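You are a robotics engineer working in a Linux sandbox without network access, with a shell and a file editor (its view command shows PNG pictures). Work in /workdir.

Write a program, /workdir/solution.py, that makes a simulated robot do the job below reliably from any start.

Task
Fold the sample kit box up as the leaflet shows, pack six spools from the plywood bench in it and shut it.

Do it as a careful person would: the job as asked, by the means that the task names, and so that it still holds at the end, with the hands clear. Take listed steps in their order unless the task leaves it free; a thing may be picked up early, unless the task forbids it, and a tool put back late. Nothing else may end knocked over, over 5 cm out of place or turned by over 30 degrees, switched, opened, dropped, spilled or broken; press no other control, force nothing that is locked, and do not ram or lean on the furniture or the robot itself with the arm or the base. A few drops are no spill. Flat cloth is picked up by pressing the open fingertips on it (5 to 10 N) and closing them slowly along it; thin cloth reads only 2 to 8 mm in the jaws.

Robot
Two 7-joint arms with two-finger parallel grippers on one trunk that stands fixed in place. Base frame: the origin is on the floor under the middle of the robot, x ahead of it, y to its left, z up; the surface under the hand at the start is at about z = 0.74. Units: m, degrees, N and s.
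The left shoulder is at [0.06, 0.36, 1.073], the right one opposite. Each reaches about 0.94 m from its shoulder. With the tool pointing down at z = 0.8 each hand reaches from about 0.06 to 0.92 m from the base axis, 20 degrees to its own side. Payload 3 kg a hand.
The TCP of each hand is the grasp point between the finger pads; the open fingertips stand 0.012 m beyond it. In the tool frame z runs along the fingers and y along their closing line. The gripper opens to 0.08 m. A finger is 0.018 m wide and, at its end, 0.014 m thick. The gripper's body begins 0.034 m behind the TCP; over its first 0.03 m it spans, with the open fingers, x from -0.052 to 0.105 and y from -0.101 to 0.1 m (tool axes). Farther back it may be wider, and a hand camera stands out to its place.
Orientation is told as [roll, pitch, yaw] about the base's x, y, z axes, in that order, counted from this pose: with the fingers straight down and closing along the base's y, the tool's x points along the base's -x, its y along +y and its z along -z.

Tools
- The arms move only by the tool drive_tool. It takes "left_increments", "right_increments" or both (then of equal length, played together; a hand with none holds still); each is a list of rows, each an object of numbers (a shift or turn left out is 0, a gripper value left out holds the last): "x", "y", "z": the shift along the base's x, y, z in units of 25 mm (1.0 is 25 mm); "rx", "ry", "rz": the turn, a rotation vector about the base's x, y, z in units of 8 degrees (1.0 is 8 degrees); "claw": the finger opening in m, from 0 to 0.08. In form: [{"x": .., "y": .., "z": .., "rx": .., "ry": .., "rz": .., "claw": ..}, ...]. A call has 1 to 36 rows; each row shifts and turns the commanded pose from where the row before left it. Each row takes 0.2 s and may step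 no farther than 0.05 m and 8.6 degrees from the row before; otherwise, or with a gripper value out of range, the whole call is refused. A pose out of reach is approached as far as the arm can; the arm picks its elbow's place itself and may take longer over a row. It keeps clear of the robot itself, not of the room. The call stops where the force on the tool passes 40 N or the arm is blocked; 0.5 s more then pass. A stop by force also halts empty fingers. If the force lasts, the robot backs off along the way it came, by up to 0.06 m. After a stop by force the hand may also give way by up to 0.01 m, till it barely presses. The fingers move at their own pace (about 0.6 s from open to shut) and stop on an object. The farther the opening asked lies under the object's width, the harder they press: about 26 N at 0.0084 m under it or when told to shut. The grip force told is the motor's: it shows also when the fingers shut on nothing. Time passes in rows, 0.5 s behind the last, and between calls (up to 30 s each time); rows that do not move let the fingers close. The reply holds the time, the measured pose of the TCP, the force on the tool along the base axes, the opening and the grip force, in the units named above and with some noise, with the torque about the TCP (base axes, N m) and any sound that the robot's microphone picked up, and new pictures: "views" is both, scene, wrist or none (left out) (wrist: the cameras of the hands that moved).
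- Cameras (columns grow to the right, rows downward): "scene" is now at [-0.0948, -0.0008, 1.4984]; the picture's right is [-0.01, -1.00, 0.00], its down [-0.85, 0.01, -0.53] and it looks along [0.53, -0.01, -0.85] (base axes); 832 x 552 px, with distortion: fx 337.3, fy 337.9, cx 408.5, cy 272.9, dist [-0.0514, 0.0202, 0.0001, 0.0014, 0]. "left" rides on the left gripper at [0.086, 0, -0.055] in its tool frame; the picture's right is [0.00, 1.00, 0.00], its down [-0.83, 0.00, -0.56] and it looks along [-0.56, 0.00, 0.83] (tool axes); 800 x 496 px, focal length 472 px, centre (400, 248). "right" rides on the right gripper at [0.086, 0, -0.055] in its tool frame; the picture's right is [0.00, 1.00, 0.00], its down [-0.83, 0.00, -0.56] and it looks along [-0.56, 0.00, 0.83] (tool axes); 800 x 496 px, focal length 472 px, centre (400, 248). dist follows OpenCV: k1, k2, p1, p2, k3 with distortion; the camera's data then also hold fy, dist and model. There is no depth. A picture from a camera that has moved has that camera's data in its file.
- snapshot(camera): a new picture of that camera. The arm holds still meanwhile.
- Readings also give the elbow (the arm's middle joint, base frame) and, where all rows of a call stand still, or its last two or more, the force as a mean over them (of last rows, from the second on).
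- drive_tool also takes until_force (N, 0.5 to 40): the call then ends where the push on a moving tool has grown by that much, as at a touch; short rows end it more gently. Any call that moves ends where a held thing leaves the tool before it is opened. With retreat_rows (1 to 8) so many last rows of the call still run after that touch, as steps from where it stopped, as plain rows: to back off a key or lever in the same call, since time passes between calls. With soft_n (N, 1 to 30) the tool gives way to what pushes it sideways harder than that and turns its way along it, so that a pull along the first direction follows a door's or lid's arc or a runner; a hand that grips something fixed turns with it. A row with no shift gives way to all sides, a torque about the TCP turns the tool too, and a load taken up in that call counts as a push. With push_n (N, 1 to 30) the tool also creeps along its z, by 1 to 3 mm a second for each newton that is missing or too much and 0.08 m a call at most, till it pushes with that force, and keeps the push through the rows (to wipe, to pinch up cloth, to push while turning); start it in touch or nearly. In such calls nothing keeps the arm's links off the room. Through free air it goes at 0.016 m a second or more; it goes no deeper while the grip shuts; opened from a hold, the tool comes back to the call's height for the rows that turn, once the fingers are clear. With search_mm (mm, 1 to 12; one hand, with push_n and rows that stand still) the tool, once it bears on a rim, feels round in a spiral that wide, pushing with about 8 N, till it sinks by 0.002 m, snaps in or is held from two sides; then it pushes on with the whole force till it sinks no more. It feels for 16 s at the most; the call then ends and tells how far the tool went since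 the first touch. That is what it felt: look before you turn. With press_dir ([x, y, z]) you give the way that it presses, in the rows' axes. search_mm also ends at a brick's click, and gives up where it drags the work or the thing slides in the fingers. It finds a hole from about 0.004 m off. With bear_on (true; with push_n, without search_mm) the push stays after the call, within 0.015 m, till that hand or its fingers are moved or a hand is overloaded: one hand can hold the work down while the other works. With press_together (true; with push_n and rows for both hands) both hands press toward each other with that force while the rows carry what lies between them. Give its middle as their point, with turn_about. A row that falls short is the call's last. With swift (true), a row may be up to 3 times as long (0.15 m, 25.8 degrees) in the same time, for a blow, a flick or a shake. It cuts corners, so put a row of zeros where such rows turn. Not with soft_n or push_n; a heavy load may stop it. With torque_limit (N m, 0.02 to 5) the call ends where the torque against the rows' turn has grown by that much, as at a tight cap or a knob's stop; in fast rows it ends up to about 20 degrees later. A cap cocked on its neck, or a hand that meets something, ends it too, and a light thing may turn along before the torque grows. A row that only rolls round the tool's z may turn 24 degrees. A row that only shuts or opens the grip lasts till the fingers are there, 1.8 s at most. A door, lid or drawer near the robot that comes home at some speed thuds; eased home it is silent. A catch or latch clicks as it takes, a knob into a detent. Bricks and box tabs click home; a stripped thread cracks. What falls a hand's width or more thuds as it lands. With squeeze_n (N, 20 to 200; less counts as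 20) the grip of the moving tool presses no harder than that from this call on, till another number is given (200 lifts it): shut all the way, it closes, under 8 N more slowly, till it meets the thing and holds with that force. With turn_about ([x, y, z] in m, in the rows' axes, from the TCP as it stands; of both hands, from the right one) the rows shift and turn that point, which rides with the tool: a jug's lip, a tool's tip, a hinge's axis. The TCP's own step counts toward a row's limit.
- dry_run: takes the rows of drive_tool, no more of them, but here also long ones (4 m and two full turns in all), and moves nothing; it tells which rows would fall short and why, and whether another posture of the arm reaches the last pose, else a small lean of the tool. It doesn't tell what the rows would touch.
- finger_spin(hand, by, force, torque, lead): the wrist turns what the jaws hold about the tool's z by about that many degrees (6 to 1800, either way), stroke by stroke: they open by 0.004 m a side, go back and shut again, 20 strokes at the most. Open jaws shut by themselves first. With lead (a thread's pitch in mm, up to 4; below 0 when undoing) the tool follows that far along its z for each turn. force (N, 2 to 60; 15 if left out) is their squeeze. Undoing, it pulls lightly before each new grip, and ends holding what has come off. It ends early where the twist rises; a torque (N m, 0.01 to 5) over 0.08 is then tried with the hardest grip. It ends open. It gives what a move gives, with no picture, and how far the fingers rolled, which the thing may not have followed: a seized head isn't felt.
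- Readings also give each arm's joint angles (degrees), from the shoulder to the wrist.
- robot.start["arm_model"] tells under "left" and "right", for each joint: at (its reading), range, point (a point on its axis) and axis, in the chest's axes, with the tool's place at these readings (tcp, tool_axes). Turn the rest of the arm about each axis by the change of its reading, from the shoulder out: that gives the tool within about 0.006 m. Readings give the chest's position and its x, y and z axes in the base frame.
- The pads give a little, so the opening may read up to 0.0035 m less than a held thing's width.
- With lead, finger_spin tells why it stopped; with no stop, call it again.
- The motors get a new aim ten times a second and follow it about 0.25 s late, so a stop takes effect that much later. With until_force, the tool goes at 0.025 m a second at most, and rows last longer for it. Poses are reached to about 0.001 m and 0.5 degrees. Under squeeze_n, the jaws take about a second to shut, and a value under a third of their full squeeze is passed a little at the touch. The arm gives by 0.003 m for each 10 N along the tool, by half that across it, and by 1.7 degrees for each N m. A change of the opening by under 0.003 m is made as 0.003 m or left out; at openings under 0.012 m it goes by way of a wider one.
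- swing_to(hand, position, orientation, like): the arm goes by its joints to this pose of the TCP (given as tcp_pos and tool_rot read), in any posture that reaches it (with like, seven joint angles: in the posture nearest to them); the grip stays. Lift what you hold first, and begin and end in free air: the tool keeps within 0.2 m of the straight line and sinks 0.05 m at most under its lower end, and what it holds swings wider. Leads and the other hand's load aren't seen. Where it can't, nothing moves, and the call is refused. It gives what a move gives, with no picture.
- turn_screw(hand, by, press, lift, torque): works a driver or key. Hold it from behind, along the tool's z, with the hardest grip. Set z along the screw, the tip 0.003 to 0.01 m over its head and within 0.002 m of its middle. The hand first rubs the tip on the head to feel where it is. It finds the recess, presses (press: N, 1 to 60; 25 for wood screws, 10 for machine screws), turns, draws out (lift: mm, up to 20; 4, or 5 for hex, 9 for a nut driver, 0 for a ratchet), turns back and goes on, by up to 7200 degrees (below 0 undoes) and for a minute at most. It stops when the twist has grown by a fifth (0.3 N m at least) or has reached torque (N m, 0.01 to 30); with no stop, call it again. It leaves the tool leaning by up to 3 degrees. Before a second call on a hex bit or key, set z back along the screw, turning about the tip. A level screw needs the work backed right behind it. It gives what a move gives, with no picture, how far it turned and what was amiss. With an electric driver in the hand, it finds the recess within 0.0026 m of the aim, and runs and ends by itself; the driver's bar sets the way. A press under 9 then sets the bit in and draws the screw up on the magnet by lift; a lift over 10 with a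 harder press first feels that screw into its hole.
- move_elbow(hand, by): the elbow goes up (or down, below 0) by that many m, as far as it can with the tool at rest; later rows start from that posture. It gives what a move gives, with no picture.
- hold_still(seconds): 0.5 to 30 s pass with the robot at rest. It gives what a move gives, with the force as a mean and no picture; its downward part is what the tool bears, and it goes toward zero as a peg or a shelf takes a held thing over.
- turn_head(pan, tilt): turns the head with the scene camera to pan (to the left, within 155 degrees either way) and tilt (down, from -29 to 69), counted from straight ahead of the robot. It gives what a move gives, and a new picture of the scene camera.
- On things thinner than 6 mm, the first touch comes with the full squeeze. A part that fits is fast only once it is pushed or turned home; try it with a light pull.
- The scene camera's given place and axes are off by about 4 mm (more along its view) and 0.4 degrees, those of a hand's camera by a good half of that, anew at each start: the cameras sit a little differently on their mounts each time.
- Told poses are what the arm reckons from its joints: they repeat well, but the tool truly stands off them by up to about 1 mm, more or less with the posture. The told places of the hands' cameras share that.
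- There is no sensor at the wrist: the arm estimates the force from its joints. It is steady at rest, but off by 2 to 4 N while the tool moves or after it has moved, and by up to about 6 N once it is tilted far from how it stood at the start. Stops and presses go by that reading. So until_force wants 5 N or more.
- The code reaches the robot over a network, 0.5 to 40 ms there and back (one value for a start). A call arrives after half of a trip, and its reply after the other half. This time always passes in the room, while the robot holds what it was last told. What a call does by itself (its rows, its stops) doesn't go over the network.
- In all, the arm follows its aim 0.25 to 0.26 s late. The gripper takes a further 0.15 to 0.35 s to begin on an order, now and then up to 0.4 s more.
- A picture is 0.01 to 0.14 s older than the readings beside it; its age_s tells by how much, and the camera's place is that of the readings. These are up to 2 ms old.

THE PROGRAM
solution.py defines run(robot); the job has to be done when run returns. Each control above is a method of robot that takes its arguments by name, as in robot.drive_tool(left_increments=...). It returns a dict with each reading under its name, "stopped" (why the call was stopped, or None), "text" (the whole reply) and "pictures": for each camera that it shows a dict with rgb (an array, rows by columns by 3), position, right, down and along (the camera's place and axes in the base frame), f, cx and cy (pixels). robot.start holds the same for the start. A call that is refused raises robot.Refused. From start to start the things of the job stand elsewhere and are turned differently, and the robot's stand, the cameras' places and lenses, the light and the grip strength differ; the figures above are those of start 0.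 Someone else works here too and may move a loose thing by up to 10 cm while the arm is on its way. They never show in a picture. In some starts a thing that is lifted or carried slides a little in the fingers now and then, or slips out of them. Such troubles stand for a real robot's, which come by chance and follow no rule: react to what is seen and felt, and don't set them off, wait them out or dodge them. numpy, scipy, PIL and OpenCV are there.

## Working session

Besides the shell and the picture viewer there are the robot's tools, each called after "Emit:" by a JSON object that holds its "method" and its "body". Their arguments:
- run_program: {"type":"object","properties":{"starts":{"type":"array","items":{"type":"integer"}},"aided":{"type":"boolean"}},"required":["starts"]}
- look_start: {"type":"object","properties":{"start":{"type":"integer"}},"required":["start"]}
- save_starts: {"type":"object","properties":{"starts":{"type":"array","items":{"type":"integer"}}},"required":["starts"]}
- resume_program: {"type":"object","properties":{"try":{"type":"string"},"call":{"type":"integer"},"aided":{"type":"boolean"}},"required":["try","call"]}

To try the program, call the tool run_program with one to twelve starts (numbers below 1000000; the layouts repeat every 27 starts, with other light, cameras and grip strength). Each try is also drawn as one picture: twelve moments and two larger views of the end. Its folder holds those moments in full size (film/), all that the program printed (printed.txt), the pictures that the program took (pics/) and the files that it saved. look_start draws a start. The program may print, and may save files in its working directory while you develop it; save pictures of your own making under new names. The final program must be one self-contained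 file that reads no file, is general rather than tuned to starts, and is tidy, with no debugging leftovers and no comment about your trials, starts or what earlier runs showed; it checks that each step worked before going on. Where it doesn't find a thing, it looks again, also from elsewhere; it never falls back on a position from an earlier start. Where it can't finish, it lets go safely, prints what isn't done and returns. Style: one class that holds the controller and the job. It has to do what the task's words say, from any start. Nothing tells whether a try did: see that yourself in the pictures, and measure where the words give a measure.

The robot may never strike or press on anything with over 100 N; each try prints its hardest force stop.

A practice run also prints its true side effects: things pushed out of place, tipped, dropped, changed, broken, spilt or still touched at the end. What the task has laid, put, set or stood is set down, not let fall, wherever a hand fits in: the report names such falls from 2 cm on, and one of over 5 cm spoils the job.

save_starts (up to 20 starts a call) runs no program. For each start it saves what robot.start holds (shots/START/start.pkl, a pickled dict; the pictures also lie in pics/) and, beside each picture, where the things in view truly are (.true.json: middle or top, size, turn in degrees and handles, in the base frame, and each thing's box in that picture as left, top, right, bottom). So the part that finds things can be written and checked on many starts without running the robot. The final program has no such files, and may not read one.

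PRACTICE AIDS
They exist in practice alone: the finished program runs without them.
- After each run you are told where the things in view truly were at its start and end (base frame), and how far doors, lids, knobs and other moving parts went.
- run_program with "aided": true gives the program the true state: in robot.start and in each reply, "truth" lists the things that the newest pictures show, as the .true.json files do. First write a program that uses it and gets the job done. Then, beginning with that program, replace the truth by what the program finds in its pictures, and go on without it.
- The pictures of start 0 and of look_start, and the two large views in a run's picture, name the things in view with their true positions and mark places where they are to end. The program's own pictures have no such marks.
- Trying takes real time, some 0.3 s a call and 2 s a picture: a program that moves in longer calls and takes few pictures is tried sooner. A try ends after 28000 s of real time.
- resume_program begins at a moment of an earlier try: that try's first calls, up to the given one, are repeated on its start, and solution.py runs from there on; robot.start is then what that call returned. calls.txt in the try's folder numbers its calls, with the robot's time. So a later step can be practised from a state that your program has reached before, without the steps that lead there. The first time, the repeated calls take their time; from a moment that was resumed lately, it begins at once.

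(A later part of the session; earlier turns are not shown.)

```bash
cd /workdir && cat src/4_ctl.py
```

```text
# ---------------------------------------------------------------- the job

CAMERAS = ("scene", "left", "right")
MOUNT_SPREAD = {"scene": np.array([4, 4, 6, 0.45, 0.45, 0.45]),
                **{hand: np.repeat([2.5, 0.25], 3) for hand in HANDS}}
FRONT = ("front wall", "wall top", "inner wall")
GRIP_DEPTH = 13.0   # how far below its top the fingertips take a spool
CARRY_HEIGHT = 51.0  # of a carried spool's foot, just over the box's walls
PLACES = [(u, v) for u in (27, -23) for v in (52, -52, 0)]   # for the spools, in the box frame


class BoxPacker:
    """Holds the robot, what is known of the box and the spools, and the steps of the job."""

    def __init__(self, robot):
        self.robot = robot
        self.reading = robot.start
        self.arms = {hand: make_arm(robot.start, hand) for hand in HANDS}
        self.aims = {hand: self.measured(hand) for hand in HANDS}
        self.mounts = {name: np.zeros(6) for name in CAMERAS}
        self.box = np.r_[450.0, 0.0, 740.0, np.zeros(len(NAMES))]
        self.views = []
        self.spools = []         # base-frame places of the tops of the spools seen last
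        self.parks = {}          # where each hand's TCP waits between steps
        self.leaflet = np.inf    # x of the leaflet's foot
        self.script = None       # the rows of a step, while it is only being rehearsed
        self.carrying = False
        self.clicks = 0          # heard since the front's tabs were last pushed at their slots

    # ------------------------------------------------------------ frames and readings

    def measured(self, hand):
        angles = self.reading[f"{hand}_tool_rot"]
        return (1000 * np.array(self.reading[f"{hand}_tcp_pos"]),
                Rotation.from_euler("xyz", angles, degrees=True).as_matrix() @ DOWN)

    def joints(self, hand):
        return np.array([self.reading[f"{hand}_joint angles"]], float)

    def opening(self, hand):
        return 1000 * self.reading[f"{hand}_opening"]

    def force(self, hand):
        return np.array(self.reading[f"{hand}_wrist_force"]) @ turn(Z, self.box[3])

    def angle(self, crease):
        return self.box[SLOT[crease]]

    def in_box(self, points):
        return (points - self.box[:3]) @ turn(Z, self.box[3])

    def in_base(self, pose):
        heading = turn(Z, self.box[3])
        axes = heading @ pose.axes
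        return self.box[:3] + heading @ pose.tip - TIP * axes[:, 2], axes

    def here(self, hand):
        """The hand's pose in the box frame."""
        tcp, axes = self.measured(hand) if self.script is None else self.aims[hand]
        return Pose(self.in_box(tcp + TIP * axes[:, 2]),
                    turn(Z, -self.box[3]) @ self.aims[hand][1])

    def require(self, condition, trouble):
        if self.script is None and not condition:
            raise Stopped(trouble)

    # ------------------------------------------------------------ moving

    def go(self, paths, step=30, hold=0, **options):
        """Takes each hand through its poses, all hands in time with each other."""
        goals = []
        for i in range(max(map(len, paths.values()))):
            poses = {hand: path[min(i, len(path) - 1)] for hand, path in paths.items()}
            goals.append(({hand: (*self.in_base(pose), pose.claw) for hand, pose in poses.items()},
                          min(pose.step or step for pose in poses.values())))
        self.travel(goals + goals[-1:] * hold, **options)

    def rows_to(self, goals):
        """Cuts the way through goals in the base frame, each with its step, into rows of aims."""
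        rows, aims = [], dict(self.aims)
        for goal, step in goals:
            ways = {hand: (tcp - aims[hand][0], turn_between(aims[hand][1], axes))
                    for hand, (tcp, axes, _) in goal.items()}
            count = int(max(np.ceil(max(norm(shift) / step, norm(spin) / 8, 1) - 1e-6)
                            for shift, spin in ways.values()))
            rows += [{hand: (aims[hand][0] + shift * k / count,
                             turned(spin * k / count) @ aims[hand][1], goal[hand][2])
                      for hand, (shift, spin) in ways.items()} for k in range(1, count + 1)]
            aims.update({hand: aim[:2] for hand, aim in goal.items()})
        return rows

    def travel(self, goals, **options):
        """Drives through the goals, or only records them while a step is being rehearsed."""
        if self.script is None:
            self.drive(self.rows_to(goals), **options)
            return
        for hand, (_, axes, _) in goals[0][0].items():
            if self.aims[hand] is None:
                self.aims[hand] = self.parks[hand], axes
                self.script.insert(0, {hand: (*self.aims[hand], None)})
        self.script += self.rows_to([(goal, 30) for goal, _ in goals])
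        self.aims.update({hand: aim[:2] for hand, aim in goals[-1][0].items()})

    def drive(self, rows, on_bench=False, **options):
        """Plays rows of aims.

        It goes on after a stop that is no mishap: card sliding out from between the fingers, or
        a jolt while the fingertips are meant to touch the bench.
        """
        resumed = 0
        while rows:
            batch = list(takewhile(lambda row: row.keys() == rows[0].keys(), rows[:36]))
            rows = rows[len(batch):]
            increments = {f"{hand}_increments": [] for hand in batch[0]}
            for row in batch:
                for hand, (tcp, axes, claw) in row.items():
                    change = np.r_[(tcp - self.aims[hand][0]) / 25,
                                   turn_between(self.aims[hand][1], axes) / 8]
                    increment = dict(zip(("x", "y", "z", "rx", "ry", "rz"), change.tolist()))
                    if claw is not None:
                        increment["claw"] = float(np.clip(claw, 0, 80)) / 1000
                    increments[f"{hand}_increments"].append(increment)
                    self.aims[hand] = tcp, axes
            self.reading = self.robot.drive_tool(**increments, **options)
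            self.clicks += self.reading.get("heard", "").count("click")
            why = self.reading["stopped"]
            if not why:
                if "out of reach" in self.reading["text"]:
                    self.aims = {hand: self.measured(hand) for hand in HANDS}
                    raise Stopped("a pose was out of reach")
                continue
            goal = {hand: (*aim, None) for hand, aim in self.aims.items()}
            self.aims = {hand: self.measured(hand) for hand in HANDS}
            slid_out = "left the tool" in why
            if "until_force" in options and not slid_out:
                return
            if not (slid_out or on_bench) or self.carrying or resumed == 3 or "row " not in why:
                raise Stopped(why)
            resumed += 1
            done = int(why.split("row ")[1].split()[0])
            goal.update(batch[done - 1])
            if max(norm(goal[hand][0] - self.aims[hand][0]) for hand in HANDS) > 25:
                raise Stopped(why)
            rows = self.rows_to([(goal, 0.8 if on_bench else 2)]) + batch[done:] + rows

    def wait(self, seconds):
        if self.script is None:
            self.reading = self.robot.hold_still(seconds=seconds)

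    def lifted(self, hand, height):
        """The way straight up from where the hand is."""
        pose = self.here(hand)
        return [shifted(pose, z=2), shifted(pose, z=height - pose.tip[2])]

    def park(self, hands=HANDS):
        away = [hand for hand in hands if norm(self.aims[hand][0] - self.parks[hand]) > 5]
        if away:
            goal = {hand: (self.parks[hand], self.aims[hand][1], None) for hand in away}
            self.travel([(goal, 45)])
        for hand in away:
            if self.script is None and norm(self.measured(hand)[0] - self.aims[hand][0]) > 3:
                self.aims[hand] = self.measured(hand)

    def withdraw(self, hand):
        """Sets down or lets go of what the hand holds, and draws its fingers back."""
        if self.carrying and 38 < self.opening(hand) < 47:
            pose = self.here(hand)
            self.go({hand: [shifted(pose, z=5 - pose.tip[2])]}, step=5, until_force=6)
        eased = shifted(self.here(hand), z=2)
        opened = eased._replace(claw=self.opening(hand) + 10)
        drawn = shifted(opened, *(-50 * eased.axes[:, 2]), step=8)
        self.go({hand: [eased] * 3 + [opened] * 4 + [drawn]})

    def back_off(self):
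        """Withdraws the hands that are at work, the higher one first, and parks them."""
        low = [hand for hand in HANDS if self.aims[hand][0][2] < self.box[2] + 225]
        moves = [(self.withdraw, hand) for hand in sorted(low, key=lambda h: -self.aims[h][0][2])]
        for move, hands in moves + [(self.park, HANDS), (self.park, HANDS[:1]), (self.park, HANDS[1:])]:
            try:
                move(hands)
            except Stopped as trouble:
                print(f"While backing off: {trouble}")
        self.carrying = False

    # ------------------------------------------------------------ choosing postures

    def margins(self, hand, joints):
        """For each posture, in mm, the least room to joint limits, own arm, bench and leaflet."""
        arm = self.arms[hand]
        links = capsules(arm, joints)
        limit = np.minimum(joints - arm["limits"][:, 0], arm["limits"][:, 1] - joints).min(1)
        own = gaps(links, links, slice(6, None), slice(0, 3)).min((1, 2))
        bench = (links[:, 4:10, :, 2].min(2) - RADII[4:10]).min(1) - self.box[2] - SPOOL_HEIGHT
        ahead = links[:, 4:, :, [0, 2]] - (self.leaflet, self.box[2])
        slope = unit(70)
        leaflet = norm(ahead - np.clip(ahead @ slope, 0, 282)[..., None] * slope)
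        leaflet = np.where((ahead @ unit(-20) > 0) & (ahead @ slope < 282), -leaflet, leaflet)
        leaflet = (leaflet.min(2) - RADII[4:]).min(1)
        side = 750 - abs(links[:, 4, :, 1]).max(1) - RADII[4]
        return np.array([3 * (limit - 1), own - 38, bench + 10, leaflet + 5, side]), links

    def rehearse(self, step, arguments):
        """The aims that a step would take each of its hands through, from their parks and back."""
        aims, self.aims, self.script = self.aims, dict.fromkeys(HANDS), []
        try:
            step(*arguments)
            hands = [hand for hand in HANDS if self.aims[hand] is not None]
            self.park(hands)
            rows, now = [], {}
            for row in self.script:
                now = {**now, **row}
                if len(now) == len(hands) and (not rows or any(
                        norm(now[hand][0] - rows[-1][hand][0]) > 10
                        or abs(now[hand][1] - rows[-1][hand][1]).max() > 0.06 for hand in hands)):
                    rows.append(now)
            return {hand: [row[hand][:2] for row in rows] for hand in hands}
        finally:
            self.aims, self.script = aims, None

    def swing_merit(self, hand, start, end):
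        """How much room a swing by the joints leaves, for stacks of postures at the park."""
        merits = []
        for share in (0.15, 0.35, 0.5, 0.65, 0.85):
            between = start + share * (end - start)
            stray = forward(self.arms[hand], between)[0] - self.parks[hand]
            merits += [self.margins(hand, between)[0].min(0) + 15, 150 - norm(stray), 55 + stray[:, 2]]
        return np.min(merits, 0)

    def swings_to(self, hand, postures):
        """The merits of swinging to postures at once and in two halves, and the halfway postures."""
        arm, now = self.arms[hand], self.joints(hand)
        halfway = (now + postures) / 2
        halfway = follow(arm, halfway, self.parks[hand], forward(arm, halfway)[1], 6)
        return (self.swing_merit(hand, now, postures),
                np.minimum(self.swing_merit(hand, now, halfway),
                           self.swing_merit(hand, halfway, postures)), halfway)

    def options_for(self, hand, path, keep=18):
        """The best postures to start a path in: the postures, their merits and their links."""
        arm, now = self.arms[hand], self.joints(hand)
        starts = np.r_[follow(arm, now, *path[0], 20), postures_for(arm, *path[0])]
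        merit = np.minimum(np.maximum(*self.swings_to(hand, starts)[:2]), 25)
        joints, track = starts, []
        for tcp, axes in path:
            joints = follow(arm, joints, tcp, axes)
            margins, links = self.margins(hand, joints)
            merit = np.min([merit, *margins, 30 - 10 * norm(forward(arm, joints)[0] - tcp)], 0)
            track.append(links)
        chosen = []
        for i in np.argsort(-merit + 0.02 * abs(starts - now).max(1)):
            if (len(chosen) < keep and merit[i] > min(merit.max() - 10, 0)
                    and all(abs(starts[i] - starts[j]).max() > 14 for j in chosen)):
                chosen.append(i)
        return starts[chosen], merit[chosen], np.array(track, np.float32)[:, chosen]

    def plan(self, paths):
        """The merit of the best pair of starting postures for these paths, and those postures."""
        found = {hand: self.options_for(hand, paths[hand]) if hand in paths else
                 (self.joints(hand), np.array([25.0]),
                  capsules(self.arms[hand], self.joints(hand))[None]) for hand in HANDS}
        (lefts, left_merit, left), (rights, right_merit, right) = found["left"], found["right"]
        between = gaps(left[:, :, None], right[:, None], slice(5, None), slice(5, None))
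        between[..., -2:, -2:] = np.inf  # the steps themselves keep the two hands apart
        merit = np.minimum(np.minimum(left_merit[:, None], right_merit),
                           between.min((0, 3, 4)) - 25)
        effort = (abs(lefts - self.joints("left")).max(1)[:, None]
                  + abs(rights - self.joints("right")).max(1))
        i, j = np.unravel_index((merit - 0.02 * effort).argmax(), merit.shape)
        return merit[i, j], {"left": lefts[i], "right": rights[j]}

    def perform(self, step, variants):
        """Does a step in the first of its variants that leaves the arms room, or else the best."""
        best = None
        for arguments in variants:
            paths = self.rehearse(step, arguments)
            merit, postures = self.plan(paths)
            if best is None or merit > best[0] + 2:
                best = merit, postures, paths, arguments
            if merit > 12:
                break
        self.require(best, "there is no room for the hand")
        _, postures, paths, arguments = best
        for hand, path in paths.items():
            if abs(postures[hand] - self.joints(hand)).max() > 2:
                at_once, in_halves, halfway = self.swings_to(hand, postures[hand][None])
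                if at_once[0] < min(20, in_halves[0]):
                    self.swing(hand, self.parks[hand], forward(self.arms[hand], halfway)[1][0],
                               halfway[0])
                self.swing(hand, *path[0], postures[hand])
        step(*arguments)
        self.park()

    def swing(self, hand, tcp, axes, posture):
        angles = Rotation.from_matrix(axes @ DOWN).as_euler("xyz", degrees=True)
        self.reading = self.robot.swing_to(hand=hand, position=(tcp / 1000).tolist(),
                                           orientation=angles.tolist(), like=posture.tolist())
        self.aims[hand] = self.measured(hand) if self.reading["stopped"] else (tcp, axes)
        self.require(not self.reading["stopped"], self.reading["stopped"])

    # ------------------------------------------------------------ looking

    def photograph(self, cameras=CAMERAS):
        """New views, with the pixels marked that the robot itself may cover."""
        balls, radii = [], []
        for hand in HANDS:
            links = capsules(self.arms[hand], self.joints(hand))[0]
            for share in np.linspace(0, 1, 6):
                balls += list(links[:, 0] + share * (links[:, 1] - links[:, 0]))
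                radii += list(RADII + 3)
            tcp, axes = self.measured(hand)
            for aside, back, radius in ((7, -6, 12), (8, 3, 13), (14, 14, 15), (16, 28, 17)):
                balls += [tcp + axes @ (0, s * (self.opening(hand) / 2 + aside), -back)
                          for s in (1, -1)]
                radii += [radius] * 2
        views = []
        for name in cameras:
            views.append(make_view(name, self.robot.snapshot(camera=name)["pictures"][name]))
            mount(views[-1], self.mounts[name])
            hide(views[-1], np.array(balls), radii)
        return views

    def fit_box(self, views, guesses, creases=(), calibrate=False):
        """Fits the box and the named creases to the views; tells whether they bear a fit out.

        Each guess is tried as it is and then after a scan of the creases, until one fits well.
        """
        free = [SLOT[name] for name in creases]
        spread = np.r_[20, 20, 1.0 if calibrate else 0.02, 10,
                       np.full(len(NAMES) - 1, 0.05 if calibrate else 1.5)]
        spread[free] = 12
        slack = {name: MOUNT_SPREAD[name] * (1 if calibrate else 0.05) for name in CAMERAS}
        fits, panels = [], [NAMES.index(name) for name in creases]
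        for scanned, guess in product([(), creases] if creases else [()], guesses):
            fits.append(refine(views, search(views, guess, scanned)[1], spread, self.mounts, slack))
            expected, matched = fits[-1][2:]
            if (matched.sum() > 0.8 * expected.sum()
                    and (matched[panels] > 0.7 * expected[panels] + 8).all()):
                break
        fitted, mounts, expected, matched = max(fits, key=lambda fit: (2 * fit[3] - fit[2]).sum())
        if matched.sum() < max(60, 0.55 * expected.sum()):
            return False
        self.box[[0, 1, 3] + free] = fitted[[0, 1, 3] + free]
        if calibrate:
            self.box[2], self.mounts = fitted[2], mounts
        return True

    def look(self, hoped=None):
        """Measures the box's place, and the angles of the creases that hoped gives a guess for."""
        if self.script is not None:
            return
        guesses = [self.box.copy()]
        if hoped:
            guesses.insert(0, self.box.copy())
            guesses[0][[SLOT[name] for name in hoped]] = list(hoped.values())
        self.views = self.photograph()
        self.require(self.fit_box(self.views, guesses, list(hoped or ())),
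                     "the pictures do not show the box as it should be")

    def look_before_touching(self, hoped=None):
        before = self.box.copy()
        self.look(hoped)
        self.require(norm(self.box[:2] - before[:2]) < 20 and abs(self.box[3] - before[3]) < 6,
                     "the box has been moved")
```

```bash
cd /workdir && cat src/5_job.py
```

```text
    # ------------------------------------------------------------ finding the things

    def set_parks(self):
        self.parks = {hand: np.array([max(self.box[0], 470), self.box[1] + 250 * SIGN[hand],
                                      self.box[2] + 250]) for hand in HANDS}

    def find_blank(self):
        """Finds the flat blank, and from several views of it how the cameras sit on the robot."""
        for attempt in range(3):
            views = self.photograph()
            guesses = [np.r_[x, y, 740, heading, np.zeros(len(NAMES) - 1)]
                       for x in (400, 550) for y in (-100, 100) for heading in (-15, 15)]
            if self.fit_box(views, [max((search(views[:1], guess, ()) for guess in guesses),
                                        key=lambda x: x[0])[1]], calibrate=True):
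                break
            self.parks = {hand: self.aims[hand][0] + (0, 60 * SIGN[hand], 20) for hand in HANDS}
            self.park()
        else:
            raise Failed("the flat box was not found")
        self.leaflet = edge_points(self.box)[:, 0].max() + 5
        self.set_parks()
        self.park()
        near = self.parks["left"][0] - self.box[0]
        views = []
        for u, v, z, heading in ((near, 170, 200, 0), (near, 190, 190, 60), (near, 170, 180, 120)):
            self.go({hand: [Pose(turn(Z, -self.box[3]) @ (u, s * v, z),
                                 upright(-s * heading - self.box[3]))]
                     for hand, s in SIGN.items()}, step=45)
            views += self.photograph(HANDS)
        self.park()
        self.views = self.photograph()
        self.mounts = {name: np.zeros(6) for name in CAMERAS}
        self.require(self.fit_box(views + self.views, [self.box], calibrate=True),
                     "the box was not seen well")

    def find_spools(self):
        """Lists the spools that the newest views show on the bench and in the box."""
        found = []
        for view in self.views:
            for score, top in spools_in(view, self.box[:3] + (20, 0, SPOOL_HEIGHT), (300, 480), 2):
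                if self.is_packed(top):
                    sight = view["position"] - top
                    top = top + sight * 2 * HALF / sight[2]
                found.append((score + 0.2 * (view["name"] != "scene"), top))
        self.spools = []
        for _, top in sorted(found, key=lambda x: -x[0]):
            if all(norm(top - other) > 38 for other in self.spools):
                self.spools.append(top)

    def is_packed(self, top):
        u, v, _ = self.in_box(top)
        return -70 < u < 72 and abs(v) < 94

    # ------------------------------------------------------------ the tray

    def take_edge(self, hand, edge, inward, axes, holder, push):
        """Sets the shut fingers on the bench and slides them against a flat panel's cut edge.

        The other hand goes down its path meanwhile. Gives where the edge is and the height at
        which the fingertips just touch the bench.
        """
        outside = Pose(np.array([*edge, 0.0]) - (FINGER + 2.5) * inward, axes, 0)
        self.go({hand: [shifted(outside, z=62), shifted(outside, z=9, step=20),
                        shifted(outside, z=3.5, step=1.5), shifted(outside, z=-2, step=0.6)],
                 OTHER[hand]: holder}, on_bench=True)
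        if self.script is not None:
            return np.array([*edge, 0.0])
        level = self.here(hand).tip[2] + 0.1
        self.require(abs(level) < 3, "the fingers did not reach the bench")
        outside = shifted(outside, z=level)
        self.go({hand: [outside]})
        idle, advance = self.force(hand) @ inward, 4.0
        while advance < 13:
            self.go({hand: [shifted(outside, *(advance * inward))]}, step=0.6, on_bench=True)
            felt = idle - self.force(hand) @ inward
            if felt > push:
                reached = (self.here(hand).tip - outside.tip) @ inward
                return outside.tip + (reached + FINGER) * inward - 0.7 * Z
            advance += min((push + 2.5 - felt) / 3.3, 2)
        raise Stopped("the card's edge was not felt")

    def fold_side(self, hand, u, attempt):
        """Pries a side up by its edge, gets a finger behind it and bends it well over."""
        s, name, holder = SIGN[hand], f"{hand} side", OTHER[hand]
        hinge, level = 94.0, 0.0
        hold = pressing(Pose((u, -s * 50, 3), across(holder, 12), 50), 8)

        def at(angle, radius, off=HALF, lower=0, lean=0):
            axes = upright(0, -s * lean)
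            corner = (u, s * (hinge + radius * cos(angle) + off * sin(angle)),
                      level + HALF + radius * sin(angle) - off * cos(angle) - lower)
            return Pose(corner + s * FINGER * axes[:, 1], axes, 0)

        def over(angle):
            return at(angle, 33, lean=np.interp(angle, (80, 120), (0, 18)))

        self.go({hand: [Pose((u, s * 158, 75), upright(0), 0)], holder: hold[:1]}, step=45)
        self.look_before_touching()
        if self.angle(name) < 10:
            _, edge, level = self.take_edge(hand, (u, s * 137.4), -s * Y, upright(0), hold,
                                            5.5 + 1.5 * attempt)
            hinge = abs(edge) - 43.4
            self.go({hand: [at(angle, 39.9 - 0.4 * attempt, 0.65) for angle in range(3, 40, 3)]},
                    step=4, hold=4, on_bench=True)
            self.go({hand: [at(24, 45), at(12, 46), at(3, 46)]}, step=10)
            self.look({name: 15})
            self.require(self.angle(name) > 8, f"the {name} slipped off the finger")
            start, hinge = 12, 94.0
        else:
            start = min(self.angle(name), 80) - 3
            low = at(start - 6, 47, lower=4 * (start > 20))
            self.go({hand: [shifted(low, z=60), shifted(low, z=20), shifted(low, z=10), low],
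                     holder: hold})
        path = [at(angle, 42.4, lower=np.interp(angle, (12, 50, 80), (7, 5, 9)))
                for angle in np.arange(start, 81, 6)]
        end = 155 + 4 * attempt * (start > 60)
        self.go({hand: path + [over(angle) for angle in (90, 100, 110, 120, 128, 133, 138, 143, 148,
                                                         152, end)]}, step=7)
        self.wait(10)
        self.go({hand: [over(135), over(120), over(100), Pose((u, s * 135, 40), upright(0)),
                        Pose((u, s * 150, 80), upright(0))]}, step=20)
        self.go({holder: self.lifted(holder, 80)})

    def fold_ears(self, hand, ends, hold_at, lean, attempt):
        """Grips the ears of one side in turn and swings them in about their creases."""
        s, holder = SIGN[hand], OTHER[hand]
        if hold_at == "lid":
            hold = pressing(Pose((170, -s * 80, 3), across(holder, 12), 50), 6)
        else:
            hold = pressing(Pose((-115, -s * 78, 3), upright(90 * s, -12, Y), 0), 7)

        def at(e, angle, claw, out=0, z=26):
            radius = 40 if e > 0 else 45
            return Pose((e * (68.3 + radius * cos(angle)), s * (94 - radius * sin(angle)), z)
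                        + out * np.array([e * sin(angle), s * cos(angle), 0]),
                        pitched(-s * angle, 0) if e > 0 else pitched(s * (angle - 180), -lean), claw)

        for i, end in enumerate(ends):
            e = 1 if end == "back" else -1
            start = max(self.angle(f"{hand} {end} ear"), 0)
            wide = 16 if start < 10 else 0
            if i == 0:
                self.go({hand: [at(e, start, 44, wide, 75)], holder: hold[:1]}, step=45)
                self.look_before_touching()
                self.go({holder: hold})
            self.go({hand: [at(e, start, 44, wide, 70)]
                     + [at(e, start, claw, wide * share) for claw, share in
                        ((44, 1), (30, 0.6), (14, 0.25), (0, 0.12), (0, 0.06), (0, 0))]}, hold=1)
            self.require(0.8 < self.opening(hand) < 6, f"the {hand} {end} ear is not in the grip")
            last = 150 + 5 * attempt * (start > 60)
            self.go({hand: [at(e, angle, 0) for angle in np.linspace(start, last, 20)]})
            self.wait(4)
            self.go({hand: [at(e, angle, 0) for angle in np.linspace(last, 100, 8)[1:]]
                     + [at(e, 100, 16)] * 3 + [at(e, 100, 16, 0, 70)]})
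        self.go({holder: self.lifted(holder, 80)})

    def roll_front(self, hand, heading, attempt):
        """Stands the front wall up, rolls it in over the ears and sets its tabs in their slots."""
        s, holder = SIGN[hand], OTHER[hand]
        hold = pressing(Pose((50, -s * 8, 5), turn(Y, 28) @ upright(s * heading), 30), 8)

        def astride(inner, along, spare):
            u, z = front_point(90, 90, inner, along)
            claw = u + 73.5 + spare
            return Pose((u - claw / 2, s * 50, z), across(hand, 12), claw)

        if self.angle("wall top") + self.angle("inner wall") < 50:
            self.raise_front(hand, hold, attempt)
            self.go({hand: [astride(0, 28, 3), astride(10, 30, 3)]}, step=3)
        else:
            self.raise_rolled_front(hand, hold)
        self.go({hand: [astride(inner, along, 3) for inner, along in
                        ((20, 32), (30, 34), (40, 35), (50, 36), (60, 37), (66, 37))]}, step=3)
        self.clicks = 0
        self.go({hand: [shifted(astride(66, 37, 0), u=-2, claw=0)]}, hold=3, squeeze_n=20)
        home = astride(90, 36, 0)._replace(claw=0)
        self.go({hand: [home]}, step=2, hold=3)
        pinched = self.opening(hand) < 13
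        if pinched:
            # The pinch holds the tabs over their slots, and the sliding pads drag them in.
            home = shifted(home, u=self.here(hand).tip[0] - home.tip[0] - 0.7)
            self.go({hand: [shifted(home, z=-8)]}, step=1, hold=2)
            if self.clicks < 2 and self.script is None:
                self.go({hand: [shifted(home, z=-9, axes=across(hand, lean))
                                for lean in (15, 18, 15, 12, 9, 6, 9, 12) * 2]})
        free = self.here(hand)._replace(claw=26)
        self.go({hand: [free._replace(claw=None)] + [free] * 3 + [shifted(free, z=62)]}, squeeze_n=200)
        self.require(pinched and self.clicks >= 2, "the inner wall's tabs did not click home")
        top = Pose((-65, s * 45, 48), across(hand, 12), 0)
        self.go({hand: [shifted(top, z=26)] * 3 + [shifted(top, z=5), shifted(top, z=-7.5, step=2)]},
                hold=3)
        self.go({hand: self.lifted(hand, 90)})
        self.go({holder: self.lifted(holder, 90)})

    def raise_front(self, hand, hold, attempt):
        """Pries the flat front up by its edge, then pushes it upright and its upper part over."""
        v, holder = SIGN[hand] * 50, OTHER[hand]

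        def at(point, claw=0, lean=12):
            return Pose((point[0] - FINGER - claw / 2, v, point[1]), across(hand, lean), claw)

        def under(wall, top, out):
            return front_point(wall, top, top, 41.5 + out) - (0, 11)

        low = at(under(19, 0, 9))
        self.go({hand: [Pose((-182, v, 80), across(hand, 0), 0)], holder: hold[:1]}, step=45)
        self.look_before_touching()
        if self.angle("front wall") < 12:
            edge, _, level = self.take_edge(hand, (-164.5, v), X, across(hand, 0), hold,
                                            5.5 + 1.5 * attempt)
            path = [front_point(wall, min(0.7 * wall, 12), min(0.6 * wall, 11),
                                np.interp(wall, (0, 25), (38.3, 40)) - 0.4 * attempt, 0.65)
                    + (edge + 163.2, level) for wall in [*np.arange(1, 15, 1.5), *range(16, 57, 3)]]
            self.go({hand: [at(point, lean=0) for point in path]}, step=7, hold=3, on_bench=True)
            self.go({hand: [at(path[-1] + (-8, 0)), at(path[-1] + (-24, -2)), shifted(low, z=30),
                            low]}, step=20)
            self.look({"front wall": 21})
            self.require(self.angle("front wall") > 11, "the front slipped off the finger")
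        else:
            self.go({hand: [shifted(low, z=60), shifted(low, z=20), shifted(low, z=10), low],
                     holder: hold})
        self.go({hand: [at(under(wall, top, -1), np.clip(2 * (wall - 40), 0, 40)) for wall, top in
                        ((19, 2), (22, 4), (26, 7), (32, 9), (38, 10), (44, 10), (50, 10), (56, 10),
                         (62, 10), (68, 11))]
                 + [at(front_point(wall, top, 10, 32), 40) for wall, top in
                    ((74, 12), (80, 13), (86, 14), (90, 17))]
                 + [at(front_point(90, top, 14, along), 40) for top, along in
                    ((24, 32), (32, 33), (40, 34), (50, 35), (60, 36), (68, 37), (76, 38))]}, step=7)

    def raise_rolled_front(self, hand, hold):
        """Pushes a front that has sprung back upright, and gets the other finger on top of it."""
        def at(wall, claw, pitch):
            u, z = np.array([-74, -9]) + 43.2 * unit(180 - wall) + unit(pitch) * claw / 2
            return Pose((u, SIGN[hand] * 50, z), turn(Y, -pitch) @ across(hand, 12), claw)

        wall = min(self.angle("front wall"), 80) - 14
        start = shifted(at(wall, 80, 10), u=-4)
        self.go({hand: [shifted(start, z=70)], OTHER[hand]: hold[:1]}, step=45)
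        self.look_before_touching()
        self.go({hand: [shifted(start, z=60), shifted(start, z=20), shifted(start, z=10), start],
                 OTHER[hand]: hold})
        self.go({hand: [at(angle, 80, 10) for angle in np.linspace(wall, 90, 8)]
                 + [at(90, claw, 20) for claw in (80, 80, 72, 64, 56, 48, 42, 42)]
                 + [at(90, 42, pitch) for pitch in (15, 10, 5)]}, step=5)

    # ------------------------------------------------------------ the lid

    @staticmethod
    def on_floor(hand):
        return pressing(Pose((-30, SIGN[hand] * 12, 3), upright(0, -9, Y), 70), 7)

    def raise_back(self, hand):
        """Tips the tray to get a hand under the lid, which then bends the back wall up."""
        s, holder = SIGN[hand], OTHER[hand]
        pivot = np.array([-72.85, 0, 0])

        def tipped(angle, claw, z=0):
            tilt = turn(Y, -angle)
            return Pose(pivot + tilt @ ((-68.3, -s * 10, 20 + z) - pivot),
                        tilt @ across(holder, 10), claw)

        waiting = behind_lid(hand, 46, 165)
        self.go({holder: [tipped(0, 30, 60)], hand: [shifted(waiting, z=50)]}, step=45)
        self.look_before_touching()
        self.go({holder: [tipped(0, 30, 45), tipped(0, 30), tipped(0, 16), tipped(0, 0)],
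                 hand: [waiting]}, hold=3)
        self.require(6 < self.opening(holder) < 13, "the front wall is not in the grip")
        self.go({holder: [tipped(angle, 0, 0.5) for angle in np.linspace(0, 23, 7)]})
        self.go({hand: [behind_lid(hand, 46)]})
        shares = np.linspace(0, 1, 9)[1:]
        self.go({holder: [tipped(23 * (1 - share), 0, -3 * share ** 4) for share in shares],
                 hand: [behind_lid(hand, 46 + 4 * share) for share in shares]}, step=10)
        self.go({hand: [behind_lid(hand, wall) for wall in np.linspace(50, 94, 9)]}, step=12)
        self.wait(3)
        self.go({hand: [behind_lid(hand, wall) for wall in np.linspace(90, 36, 6)]
                 + [behind_lid(hand, 36, 165)]}, step=20)
        self.go({holder: [tipped(0, 0)] + [tipped(0, 30)] * 3 + [tipped(0, 30, 70)],
                 hand: [behind_lid(hand, 36, 165)] * 4 + [shifted(behind_lid(hand, 36, 165), z=50)]})

    def fold_wing(self, hand, attempt):
        """Stands the lid up, sweeps its wing round with one finger and pinches it to the lid."""
        s, holder = SIGN[hand], OTHER[hand]
        hold = self.on_floor(holder)

        def at(inward, ahead, claw):
            return Pose((71.5 - ahead + claw / 2, s * (89.6 - inward), 96.5), fork(hand), claw)

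        def on_wing(angle, radius):
            return (-radius * cos(angle) - HALF * sin(angle), radius * sin(angle) - HALF * cos(angle))

        wall = min(self.angle("back wall"), 60) - 5
        self.go({hand: [shifted(behind_lid(hand, wall, 160), z=50)], holder: [shifted(hold[0], z=20)]},
                step=45)
        self.look_before_touching()
        self.go({hand: [behind_lid(hand, wall, 160), behind_lid(hand, wall)], holder: hold})
        self.go({hand: [behind_lid(hand, angle) for angle in np.linspace(wall, 90, 9)]}, step=12)
        path = [at(-29, -8, 0)]
        for angle, radius, give, claw in ((12, 29, 10, 0), (25, 29, 10, 0), (38, 30, 10, 10),
                                          (50, 31, 9, 20), (62, 32, 8, 30), (74, 33, 7, 40),
                                          (85, 34, 6, 40)):
            inward, ahead = on_wing(angle, radius)
            path.append(at(inward, ahead + give - FINGER, claw))
        self.go({hand: path}, step=4)
        path = []
        for angle, radius, give, spare in ((100, 22, 5, 14), (110, 22, 4, 10), (120, 23, 3, 6),
                                           (130, 23, 2, 2), (138, 23, 1, 0), (145, 23, 0, 0)):
            inward, ahead = on_wing(angle, radius)
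            path.append(at(inward + 1, ahead + give, ahead + HALF + spare))
        self.go({hand: path}, step=3)
        self.go({hand: [path[-1]._replace(claw=max(7.5 - 3 * attempt, 0))]}, hold=3)
        self.wait(4)
        self.go({hand: [at(17, 30, 60), at(17, 35, 80), at(17, 35, 80), at(-60, 35, 80)]})
        self.go({holder: self.lifted(holder, 90)})

    def fold_flap(self, hand, clamp):
        """One hand clamps the upright lid by its flat wing; the other bends the flap forward."""
        s, hold = SIGN[clamp], self.on_floor(hand)
        crease = np.array([79, 177.0])

        def under(wall, claw, out=92):
            u, z = lid_point(wall, 0, 108, -HALF)
            return Pose((u - claw / 2, s * out, z - np.interp(wall, (70, 86), (9, 0))),
                        fork(clamp), claw)

        def on_flap(angle, radius):
            return crease + radius * unit(90 + angle) + HALF * unit(angle)

        def at(point, claw):
            return Pose((point[0], s * 64, point[1]), across(hand, 12), claw)

        def behind(angle, radius, claw):
            return at(on_flap(angle, radius) + (FINGER + claw / 2, 0), claw)

        def astride(angle):
            claw = crease[0] + HALF + 16 - on_flap(angle, 24)[0]
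            return at(on_flap(angle, 24) + (claw / 2, -1), claw)

        wall = min(self.angle("back wall"), 60) - 5
        self.go({clamp: [shifted(under(wall, 80, 165), z=30)], hand: [shifted(hold[0], z=20)]}, step=45)
        self.look_before_touching()
        self.go({clamp: [under(wall, 80, 160), under(wall, 80)], hand: hold})
        gripped = Pose((79, s * 85, 151), fork(clamp), 0)
        self.go({clamp: [under(angle, 80) for angle in np.linspace(wall, 70, 5)]
                 + [under(78, 50, 88), under(85, 20, 85), gripped]}, step=12, hold=4)
        self.require(0.8 < self.opening(clamp) < 6, "the lid is not in the grip")
        above = shifted(behind(0, 28, 0), u=10, z=45)
        self.go({hand: self.lifted(hand, 70) + [
            Pose((-60, -s * 40, 150), upright(0), 0), Pose((-50, -s * 40, 260), upright(45 * s), 0),
            above]}, step=45)
        self.go({hand: [shifted(behind(0, 28, 0), u=10)]})
        self.go({hand: [behind(*values) for values in ((12, 28, 0), (25, 28, 0), (38, 29, 10),
                                                       (50, 30, 20), (62, 31, 30), (74, 33, 40),
                                                       (85, 34, 40))]}, step=4)
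        bent = astride(100)
        self.go({hand: [astride(90), bent]}, step=3)
        self.wait(4)
        self.go({hand: [shifted(bent, u=-10, z=14, claw=55)]
                 + [shifted(bent, u=-20, z=z, claw=80) for z in (26, 30, 60)]})
        self.go({clamp: [gripped._replace(claw=80)] * 2 + [shifted(gripped, u=40, z=-5, claw=80),
                         Pose((165, s * 98, 100), fork(clamp)), Pose((165, s * 165, 100), fork(clamp)),
                         Pose((150, s * 175, 150), fork(clamp))]})
```

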